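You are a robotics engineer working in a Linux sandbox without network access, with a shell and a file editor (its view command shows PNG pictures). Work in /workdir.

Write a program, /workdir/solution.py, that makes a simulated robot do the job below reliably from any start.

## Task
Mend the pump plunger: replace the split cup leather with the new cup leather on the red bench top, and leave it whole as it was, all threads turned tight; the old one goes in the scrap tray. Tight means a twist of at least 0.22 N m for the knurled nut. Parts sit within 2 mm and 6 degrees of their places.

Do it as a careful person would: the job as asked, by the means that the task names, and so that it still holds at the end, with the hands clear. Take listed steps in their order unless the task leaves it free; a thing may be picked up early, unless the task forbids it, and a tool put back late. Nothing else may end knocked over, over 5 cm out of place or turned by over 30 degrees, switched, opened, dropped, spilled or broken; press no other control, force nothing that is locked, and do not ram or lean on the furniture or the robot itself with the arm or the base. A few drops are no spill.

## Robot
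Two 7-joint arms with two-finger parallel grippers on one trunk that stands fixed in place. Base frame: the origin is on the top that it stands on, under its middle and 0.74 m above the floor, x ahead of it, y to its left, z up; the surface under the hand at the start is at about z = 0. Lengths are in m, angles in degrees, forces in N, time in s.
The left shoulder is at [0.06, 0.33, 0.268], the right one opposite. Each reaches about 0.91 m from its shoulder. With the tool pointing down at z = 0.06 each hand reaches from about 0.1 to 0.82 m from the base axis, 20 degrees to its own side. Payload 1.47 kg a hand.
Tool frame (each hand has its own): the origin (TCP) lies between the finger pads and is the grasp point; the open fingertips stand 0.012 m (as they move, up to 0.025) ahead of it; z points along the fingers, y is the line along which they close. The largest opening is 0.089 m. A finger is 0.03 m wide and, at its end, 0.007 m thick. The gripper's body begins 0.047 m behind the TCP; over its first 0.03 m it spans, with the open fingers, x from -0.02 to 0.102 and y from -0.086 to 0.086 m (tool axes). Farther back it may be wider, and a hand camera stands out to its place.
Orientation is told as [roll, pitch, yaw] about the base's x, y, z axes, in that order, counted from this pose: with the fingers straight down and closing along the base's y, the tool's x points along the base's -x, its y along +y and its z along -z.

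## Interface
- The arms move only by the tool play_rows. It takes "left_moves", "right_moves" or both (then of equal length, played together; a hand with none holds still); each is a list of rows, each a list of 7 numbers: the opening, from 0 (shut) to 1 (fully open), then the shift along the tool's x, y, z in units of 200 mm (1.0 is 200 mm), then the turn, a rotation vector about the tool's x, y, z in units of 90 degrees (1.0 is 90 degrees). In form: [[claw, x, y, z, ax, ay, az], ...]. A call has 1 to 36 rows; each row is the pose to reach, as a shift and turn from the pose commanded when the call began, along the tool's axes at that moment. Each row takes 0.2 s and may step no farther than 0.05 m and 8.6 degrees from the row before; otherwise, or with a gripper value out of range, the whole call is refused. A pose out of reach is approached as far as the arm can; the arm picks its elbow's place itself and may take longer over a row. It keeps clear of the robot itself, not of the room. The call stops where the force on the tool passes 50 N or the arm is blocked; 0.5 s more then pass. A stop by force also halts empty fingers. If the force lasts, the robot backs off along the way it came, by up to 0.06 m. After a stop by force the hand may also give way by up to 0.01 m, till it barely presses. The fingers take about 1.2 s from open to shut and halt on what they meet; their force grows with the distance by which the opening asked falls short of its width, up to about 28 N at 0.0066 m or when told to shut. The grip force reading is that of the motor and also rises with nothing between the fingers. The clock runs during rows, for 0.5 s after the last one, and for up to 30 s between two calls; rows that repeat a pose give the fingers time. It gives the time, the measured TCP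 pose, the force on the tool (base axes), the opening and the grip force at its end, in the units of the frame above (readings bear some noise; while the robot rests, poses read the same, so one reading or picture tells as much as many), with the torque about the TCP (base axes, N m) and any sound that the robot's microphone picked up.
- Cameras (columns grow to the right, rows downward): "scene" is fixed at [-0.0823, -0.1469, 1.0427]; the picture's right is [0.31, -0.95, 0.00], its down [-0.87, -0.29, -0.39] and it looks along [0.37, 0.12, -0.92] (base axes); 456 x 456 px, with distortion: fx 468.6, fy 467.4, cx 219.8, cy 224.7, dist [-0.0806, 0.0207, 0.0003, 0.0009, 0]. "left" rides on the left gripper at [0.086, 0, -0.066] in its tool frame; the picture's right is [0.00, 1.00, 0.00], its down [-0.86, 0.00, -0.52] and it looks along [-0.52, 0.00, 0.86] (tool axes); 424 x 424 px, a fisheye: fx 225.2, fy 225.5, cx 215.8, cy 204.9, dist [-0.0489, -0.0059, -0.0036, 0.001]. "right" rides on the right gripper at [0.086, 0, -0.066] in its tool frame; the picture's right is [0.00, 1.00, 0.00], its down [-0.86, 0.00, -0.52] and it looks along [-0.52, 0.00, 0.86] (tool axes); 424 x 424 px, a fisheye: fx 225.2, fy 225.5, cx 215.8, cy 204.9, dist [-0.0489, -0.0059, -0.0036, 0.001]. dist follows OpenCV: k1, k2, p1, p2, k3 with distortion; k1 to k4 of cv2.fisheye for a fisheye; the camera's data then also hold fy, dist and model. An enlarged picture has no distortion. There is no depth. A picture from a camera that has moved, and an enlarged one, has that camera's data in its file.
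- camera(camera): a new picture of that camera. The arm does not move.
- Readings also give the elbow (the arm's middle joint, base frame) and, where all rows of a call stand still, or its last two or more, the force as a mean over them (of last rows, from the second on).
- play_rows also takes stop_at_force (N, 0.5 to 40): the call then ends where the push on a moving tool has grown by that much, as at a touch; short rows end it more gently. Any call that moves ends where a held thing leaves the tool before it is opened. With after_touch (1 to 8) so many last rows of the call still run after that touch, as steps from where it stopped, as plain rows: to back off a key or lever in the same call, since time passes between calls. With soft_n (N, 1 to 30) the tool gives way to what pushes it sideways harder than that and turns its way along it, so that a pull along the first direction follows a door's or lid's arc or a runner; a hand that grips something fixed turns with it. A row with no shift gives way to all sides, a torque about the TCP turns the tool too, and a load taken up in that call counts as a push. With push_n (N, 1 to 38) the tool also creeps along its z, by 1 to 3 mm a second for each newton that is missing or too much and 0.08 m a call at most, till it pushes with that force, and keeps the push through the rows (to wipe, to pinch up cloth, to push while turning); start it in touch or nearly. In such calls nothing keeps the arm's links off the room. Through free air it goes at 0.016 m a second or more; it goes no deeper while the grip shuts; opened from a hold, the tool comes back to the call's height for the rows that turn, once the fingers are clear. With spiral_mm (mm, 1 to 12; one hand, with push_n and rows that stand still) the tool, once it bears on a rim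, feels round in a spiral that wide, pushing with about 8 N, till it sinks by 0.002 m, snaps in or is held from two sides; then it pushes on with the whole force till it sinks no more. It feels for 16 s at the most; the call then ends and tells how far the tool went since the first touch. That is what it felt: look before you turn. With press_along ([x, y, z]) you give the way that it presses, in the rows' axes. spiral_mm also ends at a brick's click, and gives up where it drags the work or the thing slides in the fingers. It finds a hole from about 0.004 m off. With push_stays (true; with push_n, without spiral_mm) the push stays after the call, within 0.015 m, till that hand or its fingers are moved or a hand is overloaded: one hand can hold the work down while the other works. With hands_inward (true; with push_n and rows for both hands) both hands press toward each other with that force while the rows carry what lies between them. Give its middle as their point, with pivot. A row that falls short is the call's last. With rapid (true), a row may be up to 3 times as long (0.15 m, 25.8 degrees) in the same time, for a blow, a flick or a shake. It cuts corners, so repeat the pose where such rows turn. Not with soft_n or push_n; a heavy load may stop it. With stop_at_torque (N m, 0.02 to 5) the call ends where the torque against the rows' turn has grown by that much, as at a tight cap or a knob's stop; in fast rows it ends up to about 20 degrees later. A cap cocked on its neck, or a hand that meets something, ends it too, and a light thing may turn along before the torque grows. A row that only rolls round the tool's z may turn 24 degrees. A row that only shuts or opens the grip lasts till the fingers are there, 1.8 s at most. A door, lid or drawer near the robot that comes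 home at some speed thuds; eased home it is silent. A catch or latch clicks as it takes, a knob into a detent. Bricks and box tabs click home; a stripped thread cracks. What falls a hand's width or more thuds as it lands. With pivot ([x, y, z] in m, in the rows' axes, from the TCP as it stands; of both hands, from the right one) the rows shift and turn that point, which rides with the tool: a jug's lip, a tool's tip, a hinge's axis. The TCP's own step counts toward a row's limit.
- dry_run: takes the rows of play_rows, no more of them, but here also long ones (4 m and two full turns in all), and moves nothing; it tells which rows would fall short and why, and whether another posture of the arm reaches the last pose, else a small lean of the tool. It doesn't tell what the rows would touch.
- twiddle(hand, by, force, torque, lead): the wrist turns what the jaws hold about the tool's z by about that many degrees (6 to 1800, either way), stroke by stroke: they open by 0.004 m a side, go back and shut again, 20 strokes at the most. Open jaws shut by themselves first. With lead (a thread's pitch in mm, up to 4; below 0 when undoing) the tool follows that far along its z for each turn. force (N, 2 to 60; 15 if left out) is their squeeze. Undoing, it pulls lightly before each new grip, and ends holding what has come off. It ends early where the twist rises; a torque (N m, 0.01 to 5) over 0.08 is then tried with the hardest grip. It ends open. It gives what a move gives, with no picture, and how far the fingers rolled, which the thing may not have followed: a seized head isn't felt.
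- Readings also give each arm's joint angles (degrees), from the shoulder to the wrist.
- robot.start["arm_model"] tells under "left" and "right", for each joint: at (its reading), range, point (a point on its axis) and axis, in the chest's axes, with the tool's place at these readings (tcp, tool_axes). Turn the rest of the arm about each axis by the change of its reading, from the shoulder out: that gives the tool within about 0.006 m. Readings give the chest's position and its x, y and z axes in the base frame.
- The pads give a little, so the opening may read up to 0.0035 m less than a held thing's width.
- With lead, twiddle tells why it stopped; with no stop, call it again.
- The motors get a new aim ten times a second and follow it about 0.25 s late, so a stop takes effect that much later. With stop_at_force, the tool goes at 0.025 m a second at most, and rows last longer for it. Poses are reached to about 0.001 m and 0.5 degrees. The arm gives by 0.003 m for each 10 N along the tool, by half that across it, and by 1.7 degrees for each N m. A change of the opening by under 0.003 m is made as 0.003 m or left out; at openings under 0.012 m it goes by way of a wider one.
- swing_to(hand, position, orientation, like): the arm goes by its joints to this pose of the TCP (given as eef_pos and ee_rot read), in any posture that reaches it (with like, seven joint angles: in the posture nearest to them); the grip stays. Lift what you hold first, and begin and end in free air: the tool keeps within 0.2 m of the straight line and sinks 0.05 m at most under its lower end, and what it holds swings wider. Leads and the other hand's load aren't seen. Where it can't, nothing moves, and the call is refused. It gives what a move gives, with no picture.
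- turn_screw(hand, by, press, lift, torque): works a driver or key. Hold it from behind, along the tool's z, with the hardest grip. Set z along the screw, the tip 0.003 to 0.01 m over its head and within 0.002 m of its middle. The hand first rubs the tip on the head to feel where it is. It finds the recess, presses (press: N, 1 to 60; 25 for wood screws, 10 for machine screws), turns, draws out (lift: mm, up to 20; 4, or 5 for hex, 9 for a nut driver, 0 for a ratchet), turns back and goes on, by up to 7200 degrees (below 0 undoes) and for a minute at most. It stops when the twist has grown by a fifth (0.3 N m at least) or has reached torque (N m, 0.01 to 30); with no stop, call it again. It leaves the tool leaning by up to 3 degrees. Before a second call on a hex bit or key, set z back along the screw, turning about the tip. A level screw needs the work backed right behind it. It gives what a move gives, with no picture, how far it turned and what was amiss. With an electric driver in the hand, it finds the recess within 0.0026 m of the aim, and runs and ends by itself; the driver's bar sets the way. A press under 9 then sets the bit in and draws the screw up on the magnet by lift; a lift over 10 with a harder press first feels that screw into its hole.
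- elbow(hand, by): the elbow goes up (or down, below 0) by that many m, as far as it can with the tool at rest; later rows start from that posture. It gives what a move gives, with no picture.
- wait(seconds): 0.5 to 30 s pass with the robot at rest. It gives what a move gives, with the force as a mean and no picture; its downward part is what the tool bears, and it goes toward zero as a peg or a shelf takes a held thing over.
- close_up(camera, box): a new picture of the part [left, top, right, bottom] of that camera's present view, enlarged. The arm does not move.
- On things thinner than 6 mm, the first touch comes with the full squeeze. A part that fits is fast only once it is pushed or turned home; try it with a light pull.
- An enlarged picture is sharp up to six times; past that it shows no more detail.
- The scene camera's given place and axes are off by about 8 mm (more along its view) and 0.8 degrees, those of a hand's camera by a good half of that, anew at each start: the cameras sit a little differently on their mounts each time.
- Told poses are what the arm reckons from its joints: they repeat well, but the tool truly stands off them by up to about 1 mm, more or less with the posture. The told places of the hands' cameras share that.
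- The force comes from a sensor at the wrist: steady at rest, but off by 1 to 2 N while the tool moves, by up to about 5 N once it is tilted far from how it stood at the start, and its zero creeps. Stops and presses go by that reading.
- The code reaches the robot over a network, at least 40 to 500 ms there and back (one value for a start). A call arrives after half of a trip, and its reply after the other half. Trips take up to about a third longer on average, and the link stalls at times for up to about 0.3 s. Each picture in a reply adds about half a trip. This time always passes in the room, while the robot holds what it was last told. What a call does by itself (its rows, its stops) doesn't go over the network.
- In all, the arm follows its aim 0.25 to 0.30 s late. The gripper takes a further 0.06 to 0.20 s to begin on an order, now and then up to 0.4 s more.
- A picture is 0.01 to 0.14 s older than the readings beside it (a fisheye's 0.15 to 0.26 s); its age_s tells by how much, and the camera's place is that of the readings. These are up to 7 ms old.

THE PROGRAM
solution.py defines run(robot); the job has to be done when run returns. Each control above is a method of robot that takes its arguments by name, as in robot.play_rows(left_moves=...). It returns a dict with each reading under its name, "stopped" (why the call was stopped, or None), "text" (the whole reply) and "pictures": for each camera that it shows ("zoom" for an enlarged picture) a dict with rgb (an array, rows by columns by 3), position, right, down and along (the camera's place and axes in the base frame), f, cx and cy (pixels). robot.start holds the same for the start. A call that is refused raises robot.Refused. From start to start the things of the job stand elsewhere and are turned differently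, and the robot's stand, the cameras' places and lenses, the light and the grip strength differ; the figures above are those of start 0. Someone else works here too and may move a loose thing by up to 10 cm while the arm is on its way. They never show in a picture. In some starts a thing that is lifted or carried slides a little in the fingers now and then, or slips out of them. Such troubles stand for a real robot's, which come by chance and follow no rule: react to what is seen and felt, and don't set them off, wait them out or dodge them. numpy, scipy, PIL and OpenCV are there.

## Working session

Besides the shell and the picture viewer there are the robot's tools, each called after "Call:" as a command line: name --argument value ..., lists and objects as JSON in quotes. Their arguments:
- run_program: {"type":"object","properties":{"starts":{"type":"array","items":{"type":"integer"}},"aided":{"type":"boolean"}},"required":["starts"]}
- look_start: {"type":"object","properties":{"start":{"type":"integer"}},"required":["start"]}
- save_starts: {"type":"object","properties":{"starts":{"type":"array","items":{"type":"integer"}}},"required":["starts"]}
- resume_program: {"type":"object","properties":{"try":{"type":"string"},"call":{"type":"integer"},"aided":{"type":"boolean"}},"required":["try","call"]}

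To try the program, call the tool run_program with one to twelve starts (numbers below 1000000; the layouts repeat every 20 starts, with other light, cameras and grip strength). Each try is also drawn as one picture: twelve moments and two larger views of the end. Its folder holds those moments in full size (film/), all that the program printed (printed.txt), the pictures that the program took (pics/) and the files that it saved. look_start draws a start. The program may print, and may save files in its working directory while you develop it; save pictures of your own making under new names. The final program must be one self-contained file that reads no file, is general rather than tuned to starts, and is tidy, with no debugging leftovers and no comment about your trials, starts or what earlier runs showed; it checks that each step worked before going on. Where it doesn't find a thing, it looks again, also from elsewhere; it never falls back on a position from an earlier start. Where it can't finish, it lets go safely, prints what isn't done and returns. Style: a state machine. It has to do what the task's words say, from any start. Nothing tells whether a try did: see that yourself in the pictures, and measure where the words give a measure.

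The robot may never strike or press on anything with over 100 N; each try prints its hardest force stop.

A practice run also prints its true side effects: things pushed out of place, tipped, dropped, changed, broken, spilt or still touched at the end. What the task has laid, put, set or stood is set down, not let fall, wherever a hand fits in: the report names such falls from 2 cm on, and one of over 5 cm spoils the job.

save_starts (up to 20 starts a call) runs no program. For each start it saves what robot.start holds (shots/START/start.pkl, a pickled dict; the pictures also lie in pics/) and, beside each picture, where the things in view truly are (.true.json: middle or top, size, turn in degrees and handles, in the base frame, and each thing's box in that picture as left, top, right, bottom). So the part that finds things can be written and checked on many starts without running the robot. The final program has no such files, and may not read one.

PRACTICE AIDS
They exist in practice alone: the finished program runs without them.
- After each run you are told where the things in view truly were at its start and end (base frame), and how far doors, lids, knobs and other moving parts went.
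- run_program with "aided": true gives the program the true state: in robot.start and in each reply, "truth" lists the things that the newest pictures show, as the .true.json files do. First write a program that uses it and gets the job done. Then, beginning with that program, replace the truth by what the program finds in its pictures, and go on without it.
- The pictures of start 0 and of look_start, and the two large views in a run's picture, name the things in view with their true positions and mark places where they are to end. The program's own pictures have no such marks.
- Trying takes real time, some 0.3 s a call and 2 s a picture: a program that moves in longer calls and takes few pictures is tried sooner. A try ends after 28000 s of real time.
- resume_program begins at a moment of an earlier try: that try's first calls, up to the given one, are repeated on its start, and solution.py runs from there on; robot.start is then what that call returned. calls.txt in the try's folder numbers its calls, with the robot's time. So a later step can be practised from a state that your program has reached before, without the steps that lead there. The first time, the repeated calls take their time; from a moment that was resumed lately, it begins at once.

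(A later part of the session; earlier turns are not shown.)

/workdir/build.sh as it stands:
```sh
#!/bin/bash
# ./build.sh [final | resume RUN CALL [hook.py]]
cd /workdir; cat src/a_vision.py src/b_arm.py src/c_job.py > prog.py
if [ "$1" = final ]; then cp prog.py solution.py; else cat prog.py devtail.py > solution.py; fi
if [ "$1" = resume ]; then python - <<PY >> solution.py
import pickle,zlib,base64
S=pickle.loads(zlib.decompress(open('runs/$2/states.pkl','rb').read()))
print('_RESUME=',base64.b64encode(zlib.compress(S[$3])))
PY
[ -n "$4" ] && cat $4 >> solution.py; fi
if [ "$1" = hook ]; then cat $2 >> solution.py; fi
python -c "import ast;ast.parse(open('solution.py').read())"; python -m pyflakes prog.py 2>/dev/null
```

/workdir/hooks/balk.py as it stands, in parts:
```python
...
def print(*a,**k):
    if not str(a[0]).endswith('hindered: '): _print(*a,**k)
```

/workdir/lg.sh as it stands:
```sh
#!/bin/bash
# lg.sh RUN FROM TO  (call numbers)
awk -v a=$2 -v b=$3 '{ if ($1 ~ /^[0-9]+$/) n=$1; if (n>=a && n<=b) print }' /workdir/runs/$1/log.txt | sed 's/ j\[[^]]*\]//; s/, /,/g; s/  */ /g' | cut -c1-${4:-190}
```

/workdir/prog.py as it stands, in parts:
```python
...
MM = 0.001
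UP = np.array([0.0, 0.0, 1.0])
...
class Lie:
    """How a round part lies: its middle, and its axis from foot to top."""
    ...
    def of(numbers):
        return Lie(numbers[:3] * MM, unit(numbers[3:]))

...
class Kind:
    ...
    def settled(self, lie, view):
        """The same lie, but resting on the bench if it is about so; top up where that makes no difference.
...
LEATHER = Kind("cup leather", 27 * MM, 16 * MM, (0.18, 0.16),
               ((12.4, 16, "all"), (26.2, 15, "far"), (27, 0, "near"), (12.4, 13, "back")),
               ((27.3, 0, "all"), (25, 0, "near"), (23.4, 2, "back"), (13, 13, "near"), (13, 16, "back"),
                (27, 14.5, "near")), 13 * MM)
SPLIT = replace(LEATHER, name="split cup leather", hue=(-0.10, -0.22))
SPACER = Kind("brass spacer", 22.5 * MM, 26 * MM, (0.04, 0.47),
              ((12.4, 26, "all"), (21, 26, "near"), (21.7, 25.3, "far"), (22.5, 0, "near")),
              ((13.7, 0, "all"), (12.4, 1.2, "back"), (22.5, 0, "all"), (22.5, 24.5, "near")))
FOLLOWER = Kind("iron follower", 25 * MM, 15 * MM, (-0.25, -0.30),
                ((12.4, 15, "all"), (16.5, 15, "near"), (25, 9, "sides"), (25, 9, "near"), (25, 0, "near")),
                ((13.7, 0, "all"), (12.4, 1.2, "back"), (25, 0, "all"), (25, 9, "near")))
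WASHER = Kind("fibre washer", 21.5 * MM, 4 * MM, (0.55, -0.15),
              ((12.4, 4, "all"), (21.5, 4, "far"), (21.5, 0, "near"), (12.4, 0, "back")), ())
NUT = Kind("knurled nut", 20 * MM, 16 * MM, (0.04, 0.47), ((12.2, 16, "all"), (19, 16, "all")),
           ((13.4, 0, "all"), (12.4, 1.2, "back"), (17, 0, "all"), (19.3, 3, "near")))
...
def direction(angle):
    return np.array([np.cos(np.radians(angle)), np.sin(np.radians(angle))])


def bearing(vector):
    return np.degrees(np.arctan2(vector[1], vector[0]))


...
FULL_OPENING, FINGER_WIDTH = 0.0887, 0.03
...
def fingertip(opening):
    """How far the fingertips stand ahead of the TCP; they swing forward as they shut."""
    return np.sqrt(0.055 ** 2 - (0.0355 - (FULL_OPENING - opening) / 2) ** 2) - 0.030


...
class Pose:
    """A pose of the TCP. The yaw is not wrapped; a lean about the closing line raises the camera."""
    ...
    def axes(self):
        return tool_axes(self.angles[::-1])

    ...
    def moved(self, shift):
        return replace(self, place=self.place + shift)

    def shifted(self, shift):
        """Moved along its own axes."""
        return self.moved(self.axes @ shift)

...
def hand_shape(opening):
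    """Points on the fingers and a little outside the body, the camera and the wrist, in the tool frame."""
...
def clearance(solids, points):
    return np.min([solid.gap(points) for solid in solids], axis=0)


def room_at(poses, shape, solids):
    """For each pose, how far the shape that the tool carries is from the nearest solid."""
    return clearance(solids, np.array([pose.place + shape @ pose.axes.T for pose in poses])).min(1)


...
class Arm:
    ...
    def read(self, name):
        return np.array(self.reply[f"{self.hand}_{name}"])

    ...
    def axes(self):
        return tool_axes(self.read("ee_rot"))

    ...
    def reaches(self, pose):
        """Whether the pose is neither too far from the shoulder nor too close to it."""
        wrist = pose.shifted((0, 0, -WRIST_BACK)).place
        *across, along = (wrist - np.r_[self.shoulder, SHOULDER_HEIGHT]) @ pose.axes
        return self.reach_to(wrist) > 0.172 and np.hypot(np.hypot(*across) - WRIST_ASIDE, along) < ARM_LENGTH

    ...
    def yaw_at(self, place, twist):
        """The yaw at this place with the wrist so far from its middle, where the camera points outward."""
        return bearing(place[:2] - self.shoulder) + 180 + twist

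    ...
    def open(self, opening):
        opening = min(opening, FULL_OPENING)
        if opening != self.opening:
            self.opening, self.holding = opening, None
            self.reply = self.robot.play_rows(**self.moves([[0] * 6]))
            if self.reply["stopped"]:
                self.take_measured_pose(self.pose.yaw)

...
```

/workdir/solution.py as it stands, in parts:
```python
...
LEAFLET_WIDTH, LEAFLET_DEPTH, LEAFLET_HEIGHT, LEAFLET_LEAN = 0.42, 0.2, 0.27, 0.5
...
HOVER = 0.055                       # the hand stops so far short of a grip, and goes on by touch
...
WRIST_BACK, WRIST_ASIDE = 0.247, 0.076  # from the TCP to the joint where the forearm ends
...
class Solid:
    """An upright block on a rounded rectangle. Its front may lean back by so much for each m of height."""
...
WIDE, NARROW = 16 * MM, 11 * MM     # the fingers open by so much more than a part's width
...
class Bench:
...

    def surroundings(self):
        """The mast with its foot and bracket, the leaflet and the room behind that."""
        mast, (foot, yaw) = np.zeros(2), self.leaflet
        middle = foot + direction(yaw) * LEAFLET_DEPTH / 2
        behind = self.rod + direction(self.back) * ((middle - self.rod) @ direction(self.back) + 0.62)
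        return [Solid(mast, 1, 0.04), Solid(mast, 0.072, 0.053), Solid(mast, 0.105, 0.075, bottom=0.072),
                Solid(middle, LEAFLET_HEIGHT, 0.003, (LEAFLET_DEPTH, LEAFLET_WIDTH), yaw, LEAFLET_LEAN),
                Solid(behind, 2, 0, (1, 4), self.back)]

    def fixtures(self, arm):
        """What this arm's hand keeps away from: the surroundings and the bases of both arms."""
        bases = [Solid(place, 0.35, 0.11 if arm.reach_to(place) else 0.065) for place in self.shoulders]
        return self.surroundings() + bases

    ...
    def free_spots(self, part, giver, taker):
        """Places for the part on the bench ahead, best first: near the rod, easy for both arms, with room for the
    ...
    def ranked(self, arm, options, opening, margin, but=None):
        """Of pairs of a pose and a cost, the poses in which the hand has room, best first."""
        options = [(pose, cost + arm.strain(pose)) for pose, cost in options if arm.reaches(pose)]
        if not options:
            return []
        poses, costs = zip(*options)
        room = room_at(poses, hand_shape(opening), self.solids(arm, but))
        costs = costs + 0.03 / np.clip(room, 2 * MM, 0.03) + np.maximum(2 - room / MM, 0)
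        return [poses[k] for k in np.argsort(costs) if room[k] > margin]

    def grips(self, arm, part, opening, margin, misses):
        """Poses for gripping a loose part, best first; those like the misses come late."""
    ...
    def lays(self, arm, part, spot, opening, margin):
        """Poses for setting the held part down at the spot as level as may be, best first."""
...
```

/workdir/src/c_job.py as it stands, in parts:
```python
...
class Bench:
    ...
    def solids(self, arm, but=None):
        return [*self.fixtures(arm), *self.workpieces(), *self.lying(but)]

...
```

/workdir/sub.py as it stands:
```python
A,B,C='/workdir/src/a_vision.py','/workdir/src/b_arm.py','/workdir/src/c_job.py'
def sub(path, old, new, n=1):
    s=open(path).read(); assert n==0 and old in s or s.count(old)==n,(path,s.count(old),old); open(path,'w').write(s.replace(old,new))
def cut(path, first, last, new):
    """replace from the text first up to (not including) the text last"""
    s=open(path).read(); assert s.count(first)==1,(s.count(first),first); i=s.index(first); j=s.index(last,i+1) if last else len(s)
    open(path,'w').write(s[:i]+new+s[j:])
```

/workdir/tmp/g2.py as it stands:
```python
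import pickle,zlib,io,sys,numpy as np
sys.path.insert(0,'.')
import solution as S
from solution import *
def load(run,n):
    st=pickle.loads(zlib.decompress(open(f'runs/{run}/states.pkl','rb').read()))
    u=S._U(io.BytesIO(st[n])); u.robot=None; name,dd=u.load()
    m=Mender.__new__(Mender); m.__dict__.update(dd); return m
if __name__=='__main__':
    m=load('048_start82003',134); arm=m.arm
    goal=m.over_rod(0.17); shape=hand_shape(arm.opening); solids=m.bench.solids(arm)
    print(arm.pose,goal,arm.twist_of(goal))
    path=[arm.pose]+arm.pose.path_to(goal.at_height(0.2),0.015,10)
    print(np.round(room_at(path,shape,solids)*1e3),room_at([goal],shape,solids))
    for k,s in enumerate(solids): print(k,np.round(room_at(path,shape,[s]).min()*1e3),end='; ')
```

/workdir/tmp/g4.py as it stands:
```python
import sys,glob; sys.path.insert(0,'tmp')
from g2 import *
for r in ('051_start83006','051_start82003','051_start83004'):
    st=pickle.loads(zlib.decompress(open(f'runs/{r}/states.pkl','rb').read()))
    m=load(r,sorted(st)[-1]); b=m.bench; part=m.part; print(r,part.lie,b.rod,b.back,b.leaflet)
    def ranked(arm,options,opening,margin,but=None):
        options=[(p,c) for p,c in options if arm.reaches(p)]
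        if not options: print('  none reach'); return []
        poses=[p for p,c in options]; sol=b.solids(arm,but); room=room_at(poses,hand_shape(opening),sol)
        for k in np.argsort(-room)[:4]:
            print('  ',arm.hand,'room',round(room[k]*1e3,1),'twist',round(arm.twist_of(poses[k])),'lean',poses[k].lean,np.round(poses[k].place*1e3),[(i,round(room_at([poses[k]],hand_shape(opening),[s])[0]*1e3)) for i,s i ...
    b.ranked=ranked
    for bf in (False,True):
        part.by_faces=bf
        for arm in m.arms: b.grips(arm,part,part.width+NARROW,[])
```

Call:
run_program --starts '[83008,83004,84005,84010,84015,84017]' --aided true

```text
start 83008: the program ran to its end; ended at 576 s after 338 calls; force stops 0; side effects: none; picture: runs/052_start83008/film.png
truly, at the start (base frame, m): cup leather middle [0.291, 0.157, 0.008], turned -163.0 degrees; brass spacer middle [0.22, 0.05, 0.085], turned -90.0 degrees; cup leather middle [0.22, 0.05, 0.094], turned -90.0 degrees; iron follower middle [0.22, 0.05, 0.109], turned -90.0 degrees; fibre washer middle [0.22, 0.05, 0.119], turned -90.0 degrees; knurled nut middle [0.22, 0.05, 0.129], turned -90.0 degrees; split cup leather middle [0.22, 0.05, 0.064], turned -90.0 degrees; plunger scrap top [0.23, -0.15, 0.004], turned -90.0 degrees; plunger leaflet middle [0.535, 0.123, 0.133], turned -92.0 degrees; scrap tray middle [0.23, -0.15, 0.014], turned -90.0 degrees
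truly, at the end (base frame, m): cup leather middle [0.22, 0.05, 0.064], turned 103.0 degrees; brass spacer middle [0.22, 0.049, 0.085], turned -93.0 degrees; cup leather middle [0.22, 0.05, 0.094], turned -103.0 degrees; iron follower middle [0.221, 0.05, 0.109], turned -95.0 degrees; fibre washer middle [0.22, 0.049, 0.119], turned -95.0 degrees; knurled nut middle [0.22, 0.05, 0.129], turned 63.0 degrees; split cup leather middle [0.23, -0.139, 0.012], turned -52.0 degrees; plunger scrap top [0.23, -0.15, 0.004], turned -90.0 degrees; scrap tray middle [0.23, -0.15, 0.014], turned -90.0 degrees; plunger leaflet middle [0.535, 0.123, 0.133], turned -92.0 degrees
The iron follower left the fingers.
The plunger is mended.

start 83004: the program ran to its end; ended at 452 s after 266 calls; force stops 0; side effects: none; picture: runs/052_start83004/film.png
truly, at the start (base frame, m): cup leather middle [0.298, 0.232, 0.008], turned -129.0 degrees; brass spacer middle [0.262, 0.092, 0.085], turned -135.0 degrees; cup leather middle [0.262, 0.092, 0.094], turned -135.0 degrees; iron follower middle [0.262, 0.092, 0.109], turned -135.0 degrees; fibre washer middle [0.262, 0.092, 0.119], turned -135.0 degrees; knurled nut middle [0.262, 0.092, 0.129], turned -135.0 degrees; split cup leather middle [0.262, 0.092, 0.064], turned -135.0 degrees; plunger scrap top [0.127, -0.057, 0.004], turned -135.0 degrees; plunger leaflet middle [0.53, 0.05, 0.133], turned -139.0 degrees
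truly, at the end (base frame, m): cup leather middle [0.298, 0.232, 0.008], turned -129.0 degrees; brass spacer middle [0.262, 0.092, 0.085], turned -135.0 degrees; cup leather middle [0.262, 0.092, 0.094], turned -135.0 degrees; iron follower middle [0.293, 0.04, 0.016], turned -139.0 degrees; fibre washer middle [0.221, -0.108, 0.002], turned -134.0 degrees; knurled nut middle [0.109, 0.198, 0.008], turned 29.0 degrees; split cup leather middle [0.262, 0.092, 0.064], turned -135.0 degrees; plunger scrap top [0.127, -0.057, 0.004], turned -135.0 degrees; scrap tray middle [0.127, -0.057, 0.014], turned -135.0 degrees
DROP knurled nut [-153, 104, 8] 0
The knurled nut left the fingers.
DROP iron follower [31, -54, 16] 22
The iron follower left the fingers.
Stopped: no hand can get at the iron follower. Not done: the split leather is not in the tray, the plunger is not put together with the new leather, the nut is not known to be tight.

start 84005: the program ran to its end; ended at 594 s after 375 calls; force stops 0; side effects: plunger spacer on the floor; picture: runs/052_start84005/film.png
truly, at the start (base frame, m): cup leather middle [0.377, 0.213, 0.008], turned -169.0 degrees; brass spacer middle [0.262, 0.092, 0.085], turned -135.0 degrees; cup leather middle [0.262, 0.092, 0.094], turned -135.0 degrees; iron follower middle [0.262, 0.092, 0.109], turned -135.0 degrees; fibre washer middle [0.262, 0.092, 0.119], turned -135.0 degrees; knurled nut middle [0.262, 0.092, 0.129], turned -135.0 degrees; split cup leather middle [0.262, 0.092, 0.064], turned -135.0 degrees; plunger scrap top [0.127, -0.057, 0.004], turned -135.0 degrees; plunger leaflet middle [0.566, -0.018, 0.133], turned -156.0 degrees; scrap tray middle [0.127, -0.057, 0.014], turned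 -135.0 degrees
truly, at the end (base frame, m): cup leather middle [0.262, 0.092, 0.064], turned -177.0 degrees; cup leather middle [0.48, 0.192, 0.008], turned -103.0 degrees; iron follower middle [0.34, 0.292, 0.008], turned -103.0 degrees; fibre washer middle [0.4, 0.112, 0.002], turned -88.0 degrees; knurled nut middle [0.24, -0.088, 0.008], turned -69.0 degrees; split cup leather middle [0.125, -0.061, 0.012], turned 156.0 degrees; plunger scrap top [0.127, -0.057, 0.004], turned -135.0 degrees; plunger leaflet middle [0.566, -0.018, 0.133], turned -156.0 degrees; scrap tray middle [0.127, -0.057, 0.014], turned -135.0 degrees
DROP split cup leather [106, 257, 8] 180
The split cup leather left the fingers.
DROP brass spacer [599, 1972, -718] 91
The brass spacer left the fingers.
Stopped: the brass spacer is not to be found. Not done: the plunger is not put together with the new leather, the nut is not known to be tight.

start 84010: the program ran to its end; ended at 757 s after 394 calls; force stops 0; side effects: none; picture: runs/052_start84010/film.png
truly, at the start (base frame, m): cup leather middle [0.215, 0.216, 0.008], turned -170.0 degrees; brass spacer middle [0.22, 0.05, 0.085], turned -90.0 degrees; cup leather middle [0.22, 0.05, 0.094], turned -90.0 degrees; iron follower middle [0.22, 0.05, 0.109], turned -90.0 degrees; fibre washer middle [0.22, 0.05, 0.119], turned -90.0 degrees; knurled nut middle [0.22, 0.05, 0.129], turned -90.0 degrees; split cup leather middle [0.22, 0.05, 0.064], turned -90.0 degrees; plunger scrap top [0.23, -0.15, 0.004], turned -90.0 degrees; plunger leaflet middle [0.5, 0.087, 0.133], turned -77.0 degrees; scrap tray middle [0.23, -0.15, 0.014], turned -90.0 degrees
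truly, at the end (base frame, m): cup leather middle [0.22, 0.05, 0.064], turned 155.0 degrees; brass spacer middle [0.22, 0.05, 0.085], turned -94.0 degrees; cup leather middle [0.22, 0.05, 0.094], turned -93.0 degrees; iron follower middle [0.22, 0.049, 0.109], turned -106.0 degrees; fibre washer middle [0.22, 0.049, 0.119], turned -104.0 degrees; knurled nut middle [0.22, 0.05, 0.129], turned 65.0 degrees; split cup leather middle [0.229, -0.15, 0.012], turned -50.0 degrees; plunger scrap top [0.23, -0.15, 0.004], turned -90.0 degrees; plunger leaflet middle [0.5, 0.087, 0.133], turned -77.0 degrees; scrap tray middle [0.23, -0.15, 0.014], turned -90.0 degrees
DROP iron follower None None
The iron follower left the fingers.
DROP iron follower [164, -8, 8] 180
The iron follower left the fingers.
The iron follower left the fingers.
The plunger is mended.

start 84015: the program ran to its end; ended at 874 s after 398 calls; force stops 0; side effects: none; picture: runs/052_start84015/film.png
truly, at the start (base frame, m): cup leather middle [0.222, 0.086, 0.008], turned -128.0 degrees; brass spacer middle [0.27, -0.1, 0.085], turned -90.0 degrees; cup leather middle [0.27, -0.1, 0.094], turned -90.0 degrees; iron follower middle [0.27, -0.1, 0.109], turned -90.0 degrees; fibre washer middle [0.27, -0.1, 0.119], turned -90.0 degrees; knurled nut middle [0.27, -0.1, 0.129], turned -90.0 degrees; split cup leather middle [0.27, -0.1, 0.064], turned -90.0 degrees; plunger scrap top [0.28, -0.3, 0.004], turned -90.0 degrees; plunger leaflet middle [0.496, -0.123, 0.133], turned -99.0 degrees; scrap tray middle [0.28, -0.3, 0.014], turned -90.0 degrees
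truly, at the end (base frame, m): cup leather middle [0.27, -0.1, 0.064], turned -55.0 degrees; brass spacer middle [0.27, -0.1, 0.085], turned -93.0 degrees; cup leather middle [0.27, -0.1, 0.094], turned -103.0 degrees; iron follower middle [0.27, -0.1, 0.109], turned -94.0 degrees; fibre washer middle [0.271, -0.1, 0.119], turned -87.0 degrees; knurled nut middle [0.27, -0.1, 0.129], turned 61.0 degrees; split cup leather middle [0.281, -0.309, 0.012], turned -142.0 degrees; plunger scrap top [0.28, -0.3, 0.004], turned -90.0 degrees; plunger leaflet middle [0.496, -0.123, 0.133], turned -99.0 degrees; scrap tray middle [0.28, -0.3, 0.014], turned -90.0 degrees
DROP cup leather [79, 31, 8] 180
The cup leather left the fingers.
DROP fibre washer [53, 102, 2] 180
The fibre washer left the fingers.
The plunger is mended.

start 84017: the program ran to its end; ended at 971 s after 455 calls; force stops 0; side effects: none; picture: runs/052_start84017/film.png
truly, at the start (base frame, m): cup leather middle [0.312, -0.06, 0.008], turned -161.0 degrees; brass spacer middle [0.22, -0.05, 0.085], turned -90.0 degrees; cup leather middle [0.22, -0.05, 0.094], turned -90.0 degrees; iron follower middle [0.22, -0.05, 0.109], turned -90.0 degrees; fibre washer middle [0.22, -0.05, 0.119], turned -90.0 degrees; knurled nut middle [0.22, -0.05, 0.129], turned -90.0 degrees; split cup leather middle [0.22, -0.05, 0.064], turned -90.0 degrees; plunger scrap top [0.23, -0.25, 0.004], turned -90.0 degrees; plunger leaflet middle [0.516, 0.01, 0.133], turned -84.0 degrees; scrap tray middle [0.23, -0.25, 0.014], turned -90.0 degrees
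truly, at the end (base frame, m): cup leather middle [0.22, -0.05, 0.064], turned -87.0 degrees; cup leather middle [0.22, -0.05, 0.094], turned -52.0 degrees; iron follower middle [0.22, -0.049, 0.109], turned -37.0 degrees; fibre washer middle [0.22, -0.05, 0.119], turned -94.0 degrees; knurled nut middle [0.22, -0.05, 0.129], turned 51.0 degrees; split cup leather middle [0.231, -0.246, 0.012], turned -24.0 degrees; plunger scrap top [0.23, -0.25, 0.004], turned -90.0 degrees; scrap tray middle [0.23, -0.25, 0.014], turned -90.0 degrees; plunger leaflet middle [0.516, 0.01, 0.133], turned -84.0 degrees
DROP split cup leather [-112, -8, 8] 180
The split cup leather left the fingers.
DROP brass spacer [-43, -77, 22] 148
The brass spacer left the fingers.
DROP cup leather [188, -189, 8] 0
The cup leather left the fingers.
DROP iron follower [-80, 107, 8] 0
The iron follower left the fingers.
The plunger is mended.
```

```bash
cd /workdir && tail -14 runs/052_start83004/log.txt | cut -c1-170; sed -i "s/for r in (.*/for r in sys.argv[1:]:/; s/b.grips(arm,part,part.width+NARROW,\[\])/b.grips(arm,part,part.width+NARROW,0,[])/; s/\[:4\]/[:6]/" tmp/g4.py; python tmp/g4.py 052_start83004; ls runs/052_start83004/pics | tail -6
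```

```text
  257 [434.6]  r p[0.331, 0.0245, 0.1998] r[-0.2, -0.2, 157.7] F[-0.2, -0.3, -0.1] Mz0.0 g0.0888 j[51, -3, 2, 125, 0, 58, 75] T[0.293, 0.04, 0.016] y-139 t22    E r-0.4 t
   258 close_up
    FIT loose iron follower [292.9, 40.2, 17.4] t 22 az -43 exp [294.0, 40.2, 17.0] m 0.94 c 1.0
   259 close_up
    FIT loose iron follower [290.0, 41.3, 9.3] t 159 az 160 exp [291.9, 32.9, 7.1] m 0.73 c 1.0
FETCH iron follower @ 259
  260 [437.7]  r p[0.331, 0.0245, 0.1998] r[-0.2, -0.2, 157.7] F[-0.3, -0.4, -0.4] Mz0.0 g0.0608 j[51, -3, 2, 125, 0, 58, 75] T[0.293, 0.04, 0.016] y-139 t22   
  261 [439.8]  r p[0.33, 0.0251, 0.3795] r[0.0, 0.1, 157.7] F[-0.3, -0.3, -0.3] Mz-0.01 g0.0608 j[49, -6, 3, 98, 0, 87, 75] T[0.293, 0.04, 0.016] y-139 t22    E r-0.5 t0.
  262 [441.8] swing r p[0.2597, -0.3303, 0.4402] r[-0.1, 0.0, 59.9] F[0.1, -0.4, 0.0] Mz-0.01 g0.0608 j[-2, -47, 1, 119, 1, 108, 119] T[0.293, 0.04, 0.016] y-139 t22   
  263 [444.9] swing l p[0.2499, 0.1397, 0.3801] r[0.2, -0.1, 134.8] F[0.1, 0.4, -0.3] Mz-0.01 g0.0608 j[43, -39, 1, 126, 1, 94, -1] T[0.293, 0.04, 0.016] y-139 t22   
  264 [446.0]  l p[0.2502, 0.1401, 0.3801] r[0.2, -0.1, 134.9] F[0.1, 0.4, -0.3] Mz-0.01 g0.0608 j[43, -39, 1, 126, 1, 94, -1] T[0.293, 0.04, 0.016] y-139 t22    E r0.1 t
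  265 [449.1] swing l p[0.251, 0.4909, 0.4398] r[-0.1, -0.4, -20.0] F[-0.2, 0.4, -0.3] Mz-0.01 g0.0608 j[-43, -38, 1, 115, 1, 104, 118] T[0.293, 0.04, 0.016] y-139 t22   
  266 [452.2] swing r p[0.2501, -0.1395, 0.3799] r[0.0, 0.0, -135.0] F[-0.1, -0.3, -0.4] Mz-0.01 g0.0608 j[44, -39, 1, 126, 0, 94, 0] T[0.293, 0.04, 0.016] y-139 t22   
END real 776
052_start83004 Lie(middle=array([0.29289747, 0.04016928, 0.01739016]), axis=array([ 0.2781284 , -0.26280796,  0.92389208])) [0.26156824 0.09365665] -45 (array([0.46687882, 0.13009419]), np.int64(-49))
   left room -6.9 twist -160 lean 28 [298.  37.  29.] [(3, -7), (7, -7), (8, -1), (9, -5), (10, -2)]
   left room -8.2 twist 0 lean 40 [294.  39.  34.] [(8, -8), (9, -1)]
   left room -9.2 twist 0 lean 28 [293.  40.  31.] [(8, -9), (9, 0), (10, 2)]
   left room -10.7 twist 10 lean 28 [293.  40.  31.] [(8, -11), (9, -5)]
   left room -10.8 twist -160 lean 28 [293.  40.  31.] [(3, -1), (7, -3), (8, -3), (9, -11), (10, -1)]
   left room -11.1 twist 0 lean 15 [287.  47.  28.] [(3, 2), (8, -11), (9, -5), (10, -10)]
   right room -3.8 twist 69 lean 28 [290.  44.  34.] [(3, 0), (7, -1), (8, -1), (9, -4), (10, 2)]
   right room -5.7 twist 70 lean 28 [293.  40.  31.] [(3, -6), (7, -3), (8, 0), (9, 1), (10, -1)]
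   right room -7.4 twist 91 lean 28 [298.  37.  29.] [(3, -7), (7, -6), (8, -1), (9, -4), (10, -1)]
   right room -7.5 twist 80 lean 28 [293.  40.  31.] [(3, -5), (7, -7), (8, 0), (9, -4), (10, -1)]
   right room -8.5 twist -110 lean 40 [294.  39.  34.] [(8, -9), (9, -1)]
   right room -8.8 twist -110 lean 28 [293.  40.  31.] [(8, -9), (9, 1), (10, 1)]
  none reach
  none reach
296_zoom.json
296_zoom.png
299_zoom.json
299_zoom.png
300_zoom.json
300_zoom.png
```

```bash
cd /workdir && cat > tmp/g7.py <<'E'
import sys,glob,time; sys.path.insert(0,'tmp')
from g2 import *
for r in ('051_start83006','051_start82003','052_start83004','051_start83004'):
    st=pickle.loads(zlib.decompress(open(f'runs/{r}/states.pkl','rb').read()))
    m=load(r,sorted(st)[-1]); b=m.bench; part=m.part; print(r,part.lie.middle,m.arm.hand)
    for arm in m.arms:
        t0=time.time(); sol=b.solids(arm,part); mid=part.lie.middle*(1,1,0)+1.5*MM*UP; out=[]
        steps=np.arange(-part.kind.radius-0.008,0.05,0.005)
        for twist,lean,veer,aside in product(range(-160,161,10),(28,-28,40,52),(0,-25,25),(0,-0.01,0.01)):
            yaw=arm.yaw_at(mid,twist); p=Pose(mid,yaw,lean)
            way=np.r_[direction(bearing(p.axes[:2,2])+veer),0]
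            p=p.shifted((np.sign(lean)*FINGER_WIDTH/2,aside,-fingertip(0)))
            if not arm.reaches(p): continue
            room=room_at([p.moved(s*way) for s in steps],hand_shape(0),sol)
            free=clearance(sol,mid+(steps[:,None]+part.kind.radius+0.008)*way)-part.kind.radius
            ok=(room>0.0)&(free>min(free[0],0)-0.006)
            n=np.argmin(np.r_[ok,False])
            out.append((n*5-13,twist,lean,veer,aside,round(bearing(way)),round(room_at([p.moved(steps[0]*way).hover],hand_shape(0),sol)[0]*1e3)))
        out.sort(key=lambda o:-o[0]); print(' ',arm.hand,round(time.time()-t0,1),out[:6])
E
python tmp/g7.py
```

```text
051_start83006 [ 0.34267191 -0.0888367   0.002     ] right
  left 5.5 [(np.int64(17), -20, 52, 0, -0.01, -76, 21), (np.int64(12), -20, 52, -25, 0, -101, 21), (np.int64(2), -20, 40, 0, -0.01, -76, 29), (np.int64(2), -20, 40, -25, 0, -101, 28), (np.int64(2), -10, 52, 0, -0.01, -66, 21), (np.int64(2), -10, 52, -25, 0, -91, 21)]
  right 5.8 [(np.int64(12), -120, 52, -25, 0, -105, 21), (np.int64(7), -120, 40, -25, 0, -105, 30), (np.int64(7), -120, 52, 25, -0.01, -55, 21), (np.int64(7), -110, 52, 0, -0.01, -70, 21), (np.int64(7), -110, 52, -25, 0, -95, 21), (np.int64(7), -110, 52, -25, -0.01, -95, 21)]
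051_start82003 [ 0.08843339 -0.01134379  0.002     ] right
  left 6.2 [(np.int64(-3), -160, 52, 0, 0, 115, -2), (np.int64(-3), -160, 52, 0, -0.01, 115, -12), (np.int64(-3), -160, 52, -25, 0.01, 90, -4), (np.int64(-13), -160, 28, 0, 0, 115, -6), (np.int64(-13), -160, 28, 0, -0.01, 115, -12), (np.int64(-13), -160, 28, 0, 0.01, 115, 2)]
  right 5.9 [(np.int64(-3), 30, 52, 0, 0, 115, 21), (np.int64(-3), 30, 52, -25, 0, 90, 21), (np.int64(-3), 30, 52, -25, 0.01, 90, 21), (np.int64(-13), -160, 28, 0, 0, -75, -17), (np.int64(-13), -160, 28, 0, -0.01, -75, -19), (np.int64(-13), -160, 28, 0, 0.01, -75, -19)]
052_start83004 [0.29289747 0.04016928 0.01739016] right
  left 6.3 [(np.int64(22), 90, 52, 0, 0.01, 39, 21), (np.int64(17), 80, 52, 25, 0.01, 54, 21), (np.int64(17), 100, 52, 0, 0, 49, 21), (np.int64(17), 100, 52, 0, 0.01, 49, 24), (np.int64(17), 100, 52, -25, 0.01, 24, 21), (np.int64(12), 80, 52, 0, 0.01, 29, 20)]
  right 6.8 [(np.int64(22), -20, 52, 0, 0.01, 38, 21), (np.int64(17), -30, 52, 25, 0.01, 53, 21), (np.int64(17), -10, 52, 0, 0, 48, 21), (np.int64(17), -10, 52, 0, 0.01, 48, 24), (np.int64(17), -10, 52, -25, 0.01, 23, 21), (np.int64(12), -30, 52, 0, 0.01, 28, 18)]
051_start83004 [0.04025033 0.24790473 0.01540814] left
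  left 2.8 [(np.int64(7), -40, -28, -25, 0, 11, 31), (np.int64(7), -40, -28, -25, -0.01, 11, 35), (np.int64(7), 40, -28, 25, 0, 141, 31), (np.int64(7), 40, -28, 25, 0.01, 141, 24), (np.int64(2), -50, -28, -25, 0, 1, 26), (np.int64(2), -50, -28, -25, -0.01, 1, 32)]
  right 5.1 [(np.int64(-13), -160, 28, 0, 0, -68, -105), (np.int64(-13), -160, 28, 0, -0.01, -68, -108), (np.int64(-13), -160, 28, 0, 0.01, -68, -105), (np.int64(-13), -160, 28, -25, 0, -93, -110), (np.int64(-13), -160, 28, -25, -0.01, -93, -104), (np.int64(-13), -160, 28, -25, 0.01, -93, -103)]
```

```bash
cd /workdir && cat > tmp/g8.py <<'E'
import sys,glob,time; sys.path.insert(0,'tmp')
from g2 import *
from types import SimpleNamespace as NS
for r in sorted(glob.glob('runs/0[45][0-9]_*')):
    try: start,LOG,FITS=pickle.load(open(r+'/log.pkl','rb'))
    except Exception as e: continue
    truth=None; T={}
    for i,(name,kw,rep) in enumerate(LOG):
        if rep.get('truth'): truth=rep['truth']
        T[i+1]=truth
    for n,name,kn,numbers,match,pos,*_ in FITS:
        if name!='fit_loose' or match<0.55 or not T.get(n): continue
        lie=Lie.of(numbers); kind=[k for k in (NUT,LEATHER,SPLIT,SPACER,FOLLOWER,WASHER) if k.name==kn][0]
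        c=[t for t in T[n] if t['name']==kn and 80<t['tilt']<100 and np.linalg.norm(np.array(t['centre'])-lie.middle)<0.035]
        if c and lie.tilt>80:
            s=kind.settled(lie,NS(position=pos,rod=np.array([9,9])))
            print(r[5:],n,kn[:8],round(match,2),np.round((lie.middle-c[0]['centre'])*1e3),'->',np.round((s.middle-c[0]['centre'])*1e3))
E
python tmp/g8.py | head -70; ./build.sh resume 051_start83008 357; grep -n "^357\| 357 " runs/051_start83008/calls.txt | head -3
```

```text
048_start82000 227 brass sp 0.68 [-1.  0. -7.] -> [1. 3. 1.]
048_start82000 227 brass sp 0.85 [1. 1. 2.] -> [0. 1. 1.]
048_start82000 234 brass sp 0.9 [-0.  1.  1.] -> [0. 1. 1.]
048_start82000 239 brass sp 0.85 [1. 1. 1.] -> [1. 1. 1.]
048_start82000 239 brass sp 0.63 [-1.  1. -3.] -> [2. 2. 2.]
048_start82009 263 brass sp 0.87 [-0. -0.  1.] -> [-0. -0.  1.]
048_start82009 270 brass sp 0.89 [-0. -0.  1.] -> [-0. -0.  1.]
048_start82009 274 brass sp 0.92 [ 0. -1.  1.] -> [ 0. -1.  1.]
048_start82009 274 brass sp 0.58 [ 1. -0.  1.] -> [1. 0. 1.]
048_start82014 408 brass sp 0.75 [-1. -4. -4.] -> [0. 0. 2.]
048_start82014 408 brass sp 0.9 [-1. -1.  2.] -> [-1. -2.  1.]
048_start82014 410 brass sp 0.88 [-1. -1.  2.] -> [-1. -2.  1.]
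048_start82014 410 brass sp 0.69 [-1. -4. -5.] -> [-1.  1.  2.]
048_start82014 414 brass sp 0.92 [-1. -0.  1.] -> [-1. -0.  1.]
048_start82014 415 brass sp 0.77 [  3.  -5. -10.] -> [-0. -0.  1.]
048_start82014 420 brass sp 0.88 [-1. -1.  0.] -> [-1. -0.  1.]
048_start82014 420 brass sp 0.55 [-1. -2. -5.] -> [-0. -0.  1.]
051_start82002 311 iron fol 0.73 [ 0. -0. -1.] -> [-1. -0.  1.]
051_start82002 317 iron fol 0.66 [ 0. -0.  2.] -> [-0. -0.  1.]
051_start82002 323 iron fol 0.55 [-2.  1.  2.] -> [-2.  1.  1.]
051_start82002 335 iron fol 0.83 [-1. -0.  0.] -> [-1. -0.  0.]
051_start82014 275 brass sp 0.95 [-2. -1. -0.] -> [-2. -1. -0.]
051_start82014 275 brass sp 0.62 [-2. -2.  1.] -> [-1. -1. -0.]
051_start82014 281 brass sp 0.88 [-2. -0. -0.] -> [-2. -0. -0.]
051_start82014 287 brass sp 0.95 [-2.  0. -0.] -> [-2.  0. -0.]
051_start83001 224 cup leat 0.87 [-3.  0. -3.] -> [-0. -0.  0.]
051_start83001 224 cup leat 0.6 [-20.   2.  -7.] -> [-13.   0.   0.]
051_start83001 226 cup leat 0.85 [-3.  0. -2.] -> [-0. -0.  0.]
051_start83001 230 cup leat 0.64 [-1. -2. -3.] -> [ 0. -1.  0.]
051_start83001 250 cup leat 0.82 [-0.  0.  0.] -> [0. 0. 0.]
051_start83004 128 knurled  0.75 [-3.  6. -3.] -> [1. 0. 2.]
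051_start83004 135 knurled  0.81 [-1.  3. -3.] -> [2. 0. 2.]
051_start83004 136 knurled  0.58 [ 3. -3.  8.] -> [-0. -0.  2.]
051_start83008 384 knurled  0.82 [ 0.  1. -3.] -> [ 0. -1.  0.]
051_start83008 391 knurled  0.9 [ 1.  1. -1.] -> [1. 1. 0.]
051_start83008 402 knurled  0.89 [ 15.   2. -14.] -> [12.  2.  0.]
051_start83008 402 knurled  0.63 [ 12.   2. -17.] -> [8. 2. 0.]
051_start83008 411 knurled  0.89 [ 1.  1. -1.] -> [1. 1. 0.]
051_start83008 414 knurled  0.81 [ 0.  0. -3.] -> [1. 1. 0.]
051_start83008 417 knurled  0.59 [ 9. -1. 27.] -> [-1.  0.  0.]
051_start83008 439 knurled  0.88 [ 1.  1. -1.] -> [1. 1. 0.]
051_start83008 442 knurled  0.81 [ 0.  0. -3.] -> [1. 1. 0.]
051_start83008 445 knurled  0.6 [ 7. -1. 21.] -> [-0.  0.  0.]
051_start83008 450 knurled  0.67 [-2. -0. 12.] -> [5. 1. 0.]
051_start83008 454 knurled  0.66 [ 0. -0. 11.] -> [8. 1. 0.]
051_start83008 454 knurled  0.58 [-18.  -1.  25.] -> [-2.  1.  0.]
357:357 648.9 s play_rows
```

Call:
resume_program --try "051_start83008" --call 357 --aided true

```text
start 83008: the program ran to its end; ended at 1007 s after 200 calls; force stops 0; side effects: none; picture: runs/053_start83008/film.png
truly, at the start (base frame, m): cup leather middle [0.291, 0.157, 0.008], turned -163.0 degrees; brass spacer middle [0.22, 0.05, 0.085], turned -90.0 degrees; cup leather middle [0.22, 0.05, 0.094], turned -90.0 degrees; iron follower middle [0.22, 0.05, 0.109], turned -90.0 degrees; fibre washer middle [0.22, 0.05, 0.119], turned -90.0 degrees; knurled nut middle [0.22, 0.05, 0.129], turned -90.0 degrees; split cup leather middle [0.22, 0.05, 0.064], turned -90.0 degrees; plunger scrap top [0.23, -0.15, 0.004], turned -90.0 degrees; plunger leaflet middle [0.535, 0.123, 0.133], turned -92.0 degrees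; scrap tray middle [0.23, -0.15, 0.014], turned -90.0 degrees
truly, at the end (base frame, m): cup leather middle [0.22, 0.05, 0.064], turned 128.0 degrees; brass spacer middle [0.22, 0.05, 0.085], turned -99.0 degrees; cup leather middle [0.22, 0.05, 0.094], turned -94.0 degrees; iron follower middle [0.22, 0.05, 0.109], turned -41.0 degrees; fibre washer middle [0.22, 0.05, 0.119], turned -96.0 degrees; knurled nut middle [0.22, 0.05, 0.129], turned 35.0 degrees; split cup leather middle [0.229, -0.138, 0.012], turned -50.0 degrees; plunger scrap top [0.23, -0.15, 0.004], turned -90.0 degrees; scrap tray middle [0.23, -0.15, 0.014], turned -90.0 degrees; plunger leaflet middle [0.566, 0.107, 0.133], turned -99.0 degrees
mended
```

```bash
cd /workdir; grep -E "^[A-Z_]+ " runs/053_start83008/log.txt | cut -c1-60 | tr '\n' ';'; echo; python - <<'E'
import pickle,numpy as np
start,LOG,F=pickle.load(open('runs/053_start83008/log.pkl','rb'))
last=None
for i,(name,kw,r) in enumerate(LOG):
    for t in r.get('truth') or []:
        if 'leaflet' in t['name']:
            c=np.array(t['centre'])
            if last is None or np.linalg.norm(c-last)>0.0015: print(i+1,name,c,t['yaw'])
            last=c
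E
```

```text
SEARCH knurled nut @ 0;FETCH knurled nut @ 15;FETCH knurled nut @ 29;SEARCH knurled nut @ 36;FETCH knurled nut @ 67;PARK knurled nut @ 75;DECIDE knurled nut @ 81;FETCH knurled nut @ 81;PARK knurled nut @ 88;DECIDE knurled nut @ 93;FETCH knurled nut @ 97;TURN_OVER knurled nut @ 104;PARK knurled nut @ 114;DECIDE knurled nut @ 120;FETCH knurled nut @ 120;FIT knurled nut @ 130;START_THREAD knurled nut @ 132;TIGHTEN knurled nut @ 137;INSPECT knurled nut @ 197;END real 775;
1 play_rows [0.536 0.123 0.133] -92.0
90 play_rows [0.566 0.107 0.133] -99.0
```

```bash
cd /workdir && ./lg.sh 053_start83008 15 92 200 | grep -v -E "FIT l|close_up|camera| dry " | head -70
```

```text
FETCH knurled nut @ 15
 16 [670.1] l p[0.4253,0.0724,0.1998] r[0.0,-0.2,-135.2] F[-0.1,0.2,0.2] Mz0.02 g0.0269 T[0.425,0.072,0.02] y-175 t90 
 23 [672.5] l p[0.4247,0.0722,0.3802] r[0.0,0.0,-135.1] F[-0.3,-0.1,0.6] Mz0.01 g0.0269 T[0.425,0.072,0.02] y-175 t90 E r-0.3 t-0.4 z0.2
 24 [674.9] swing l p[0.2514,0.4908,0.4399] r[0.2,-0.1,-20.2] F[0.0,0.4,-0.1] Mz0.02 g0.0269 T[0.425,0.072,0.02] y-175 t90 
 25 [678.0] swing r p[0.25,-0.1391,0.3797] r[0.2,-0.1,-134.8] F[-0.2,-0.1,0.2] Mz0.01 g0.0661 T[0.425,0.072,0.02] y-175 t90 
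 26 [679.6] r p[0.2501,-0.1392,0.3795] r[0.2,-0.1,-134.8] F[-0.2,0.1,0.2] Mz0.01 g0.0269 T[0.425,0.072,0.02] y-175 t90 
 28 [686.3] r p[0.4136,0.0731,0.0891] r[-0.1,0.0,-2.2] F[-0.2,0.1,0.4] Mz0.01 g0.0269 T[0.425,0.072,0.02] y-175 t90 E r-0.2 t-0.1 z-0.4
FETCH knurled nut @ 29
 30 [690.8] r p[0.4132,0.0734,0.38] r[-0.1,0.0,-2.2] F[-0.3,0.1,0.5] Mz0.0 g0.0269 T[0.425,0.072,0.02] y-175 t90 E r-0.2 t0.4 z0.0
 31 [696.5] swing r p[0.2517,-0.4907,0.4401] r[0.0,-0.1,19.9] F[-0.1,0.1,0.3] Mz0.01 g0.0269 T[0.425,0.072,0.02] y-175 t90 
 32 [699.6] swing l p[0.2499,0.14,0.3799] r[-0.1,0.2,134.8] F[0.3,0.2,-0.3] Mz0.02 g0.0269 T[0.425,0.072,0.02] y-175 t90 
 34 [706.4] l p[0.4236,0.0735,0.0892] r[0.0,0.1,-4.4] F[0.0,-0.1,-0.2] Mz0.03 g0.0269 T[0.425,0.072,0.02] y-175 t90 E r0.2 t-0.0 z-0.3
 35 [707.3] elbow l p[0.4236,0.0735,0.0894] r[0.0,0.1,-4.4] F[-0.1,0.2,0.0] Mz0.02 g0.0269 T[0.425,0.072,0.02] y-175 t90 ['left hand out of reach,approached as far as the arm can: row 1']
SEARCH knurled nut @ 36
 37 [714.0] l p[0.4231,0.074,0.1998] r[0.0,0.1,-4.3] F[-0.1,0.1,-0.2] Mz0.02 g0.0269 T[0.425,0.072,0.02] y-175 t90 [20] E r-0.5 t0.1 z-0.2
 38 [715.8] l p[0.4231,0.0741,0.1997] r[0.0,0.1,-4.4] F[-0.1,0.1,0.1] Mz0.02 g0.0889 T[0.425,0.072,0.02] y-175 t90 
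 40 [718.2] l p[0.3793,0.0149,0.1995] r[0.1,-0.1,45.7] F[0.3,0.2,0.1] Mz0.02 g0.0889 T[0.425,0.072,0.02] y-175 t90 E r0.4 t-0.6 z-0.5
 50 [728.6] l p[0.3692,0.1181,0.2001] r[0.0,0.0,145.4] F[0.0,0.1,-0.2] Mz0.03 g0.0889 T[0.425,0.072,0.02] y-175 t90 E r-0.3 t0.0 z0.1
 56 [735.5] l p[0.4358,0.0724,0.2] r[-0.1,0.1,-114.6] F[0.1,0.2,0.0] Mz0.02 g0.0889 T[0.425,0.072,0.02] y-175 t90 E r0.5 t-0.0 z0.0
 66 [747.9] l p[0.4257,0.0731,0.2002] r[0.1,-0.1,164.7] F[-0.2,0.0,0.0] Mz0.03 g0.0889 T[0.425,0.072,0.02] y-175 t90 E r-0.0 t0.3 z0.2
FETCH knurled nut @ 67
 68 [750.3] l p[0.4256,0.0732,0.2002] r[0.1,-0.1,165.0] F[-0.3,0.5,-0.1] Mz0.03 g0.0273 T[0.425,0.072,0.02] y-175 t90 
 70 [757.0] l p[0.4163,0.0713,0.0894] r[0.1,-0.2,5.1] F[-0.2,0.4,-0.1] Mz0.03 g0.0273 T[0.425,0.072,0.02] y-175 t90 E r0.2 t-0.0 z-0.2
 71 [757.9] elbow l p[0.4162,0.0714,0.0894] r[0.1,-0.2,5.2] F[-0.1,0.4,0.2] Mz0.03 g0.0273 T[0.425,0.072,0.02] y-175 t90 ['left hand out of reach,approached as far as the arm can: row 1']
 73 [762.7] l p[0.412,0.0709,0.0346] r[0.1,-0.2,5.2] F[-0.3,0.2,0.1] Mz0.03 g0.0273 T[0.425,0.072,0.02] y-175 t90 [6] E r0.1 t0.8 z0.0
 74 [764.1] l p[0.4117,0.0708,0.0345] r[-0.1,0.2,5.2] F[0.1,-0.2,0.3] Mz0.02 g0.0161 T[0.425,0.072,0.02] y-174 t90 
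 75 [765.7] l p[0.4114,0.0705,0.054] r[-0.1,0.2,5.1] F[0.0,0.2,-0.9] Mz0.02 g0.0161 T[0.425,0.072,0.039] y-174 t90 [15] E r-0.1 t0.1 z-0.6
PARK knurled nut @ 75
 77 [771.4] l p[0.3096,0.1633,0.0891] r[0.0,0.2,146.6] F[0.3,0.1,-0.7] Mz0.02 g0.0161 T[0.298,0.171,0.073] y-33 t90 E r-0.2 t-0.4 z-0.5
 78 [772.5] elbow l p[0.3097,0.1633,0.0888] r[-0.1,0.1,146.5] F[0.0,0.3,-0.7] Mz0.03 g0.0161 T[0.298,0.171,0.073] y-33 t90 ['left hand out of reach,approached as far as the arm can: row 1']
 79 [777.8] l p[0.3106,0.1634,0.0354] r[0.0,0.1,146.5] F[-0.3,0.4,0.5] Mz0.02 g0.0161 T[0.299,0.171,0.019] y-33 t90 [4] STOP 24 E r0.6 t0.3 z0.0
 80 [779.0] l p[0.3106,0.1634,0.0353] r[0.0,0.1,146.5] F[-0.1,0.2,0.3] Mz0.03 g0.0325 T[0.296,0.173,0.018] y-33 t90 
 81 [779.9] l p[0.3107,0.1638,0.0897] r[0.0,0.3,146.5] F[0.4,0.3,0.0] Mz0.02 g0.0325 T[0.296,0.173,0.018] y-33 t90 E r0.4 t0.7 z0.1
DECIDE knurled nut @ 81
FETCH knurled nut @ 81
 82 [781.1] l p[0.3105,0.1639,0.0893] r[0.0,0.2,146.5] F[-0.1,0.1,0.2] Mz0.02 g0.0514 T[0.296,0.173,0.018] y-33 t90 
 84 [785.0] l p[0.3001,0.1702,0.0882] r[0.1,0.0,-123.6] F[0.0,0.3,0.1] Mz0.02 g0.0514 T[0.296,0.173,0.018] y-33 t90 E r0.0 t0.1 z-0.3
 86 [790.0] l p[0.2964,0.1741,0.0335] r[0.1,0.0,-123.6] F[0.1,0.3,0.1] Mz0.02 g0.0514 T[0.296,0.173,0.018] y-33 t90 [6] E r-0.5 t-0.2 z0.1
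 87 [791.4] l p[0.2964,0.1741,0.0336] r[0.1,0.0,-123.6] F[-0.2,0.2,0.3] Mz0.02 g0.0364 T[0.296,0.173,0.018] y-34 t90 
 88 [793.0] l p[0.2966,0.1745,0.0541] r[0.2,0.0,-123.6] F[-0.1,0.2,-0.5] Mz0.02 g0.0364 T[0.296,0.173,0.039] y-34 t90 [15] E r-0.5 t0.2 z0.7
PARK knurled nut @ 88
 90 [800.2] l p[0.3499,0.137,0.0575] r[0.1,55.0,57.4] F[0.0,0.3,-0.4] Mz0.04 g0.0364 T[0.344,0.127,0.048] y84 t145 E r-0.1 t-0.4 z-0.0
 91 [804.8] l p[0.3261,0.0992,0.0267] r[0.1,55.0,57.5] F[-0.2,0.2,0.7] Mz0.05 g0.0364 T[0.32,0.089,0.017] y84 t145 [4] STOP 20 E r0.3 t-0.1 z0.2
 92 [806.0] l p[0.3261,0.0992,0.0267] r[0.1,55.0,57.5] F[0.0,0.5,0.2] Mz0.06 g0.056 T[0.323,0.094,0.008] y80 t180 
```

```bash
cd /workdir && cat > tmp/e7.py <<'E'
from sub import *
cut(C,"    def surroundings(self):","    def fixtures(self, arm):",'''    def leaflet_block(self):
        foot, yaw = self.leaflet
        middle = foot + direction(yaw) * LEAFLET_DEPTH / 2
        return Solid(middle, LEAFLET_HEIGHT, 0.003, (LEAFLET_DEPTH, LEAFLET_WIDTH), yaw, LEAFLET_LEAN)

    def surroundings(self):
        """The mast with its foot and bracket, the leaflet and the room behind that."""
        mast, leaflet = np.zeros(2), self.leaflet_block()
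        behind = self.rod + direction(self.back) * ((leaflet.middle - self.rod) @ direction(self.back) + 0.62)
        return [Solid(mast, 1, 0.04), Solid(mast, 0.072, 0.053), Solid(mast, 0.105, 0.075, bottom=0.072),
                leaflet, Solid(behind, 2, 0, (1, 4), self.back)]

''')
sub(C,'''        """Of pairs of a pose and a cost, the poses in which the hand has room, best first."""
''','''        """Of pairs of a pose and a cost, the poses in which the hand has room, best first. The end of the
        forearm feels no touch, so a lean that brings it near the leaflet costs much."""
''')
sub(C,'''        costs = costs + 0.03 / np.clip(room, 2 * MM, 0.03) + np.maximum(2 - room / MM, 0)
''','''        wrist_room = room_at(poses, np.array([[0, 0, -WRIST_BACK - HOVER]]), [self.leaflet_block()])
        costs = (costs + 0.03 / np.clip(room, 2 * MM, 0.03) + np.maximum(2 - room / MM, 0)
                 + 200 * np.maximum(0.13 - wrist_room, 0))
''')
E
PYTHONPATH=. python tmp/e7.py; ./build.sh; cat > tmp/g9.py <<'E'
import sys; sys.path.insert(0,'tmp')
from g2 import *
m=load('053_start83008',88); b=m.bench; arm=m.arm; part=m.part
for spot in b.free_spots(part,arm,m.worker)[:3]:
    L=b.lays(arm,part,spot,part.width+WIDE,6*MM)
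    print(spot,[(round(p.yaw),p.lean,round(1e3*room_at([p],np.array([[0,0,-WRIST_BACK-HOVER]]),[b.leaflet_block()])[0])) for p in L[:5]])
m=load('051_start83008',294); b=m.bench; arm=m.arm; part=m.part
L=b.grips(arm,part,part.width+NARROW,-0.005,[]); print([(round(p.yaw),p.lean,round(1e3*room_at([p],np.array([[0,0,-WRIST_BACK-HOVER]]),[b.leaflet_block()])[0])) for p in L[:5]])
E
python tmp/g9.py; ./build.sh final; awk 'length>120' solution.py; python -c "import solution"; wc -l solution.py; grep -n -i -E "truth|open\(.*['\"]|pickle|debug|TODO" solution.py
```

```text
[0.32       0.09013377 0.        ] [(77, 55.0, 144), (67, 55.0, 106), (87, 55.0, 185), (57, 55.0, 69), (97, 55.0, 225)]
[0.32       0.01013377 0.        ] [(59, 55.0, 73)]
[0.32       0.11013377 0.        ] [(70, 55.0, 116), (80, 55.0, 155), (60, 55.0, 79), (90, 55.0, 196), (100, 55.0, 235)]
[(244, 0, 265), (254, 0, 265), (234, 0, 265), (264, 0, 265), (224, 0, 265)]
1752 solution.py
```

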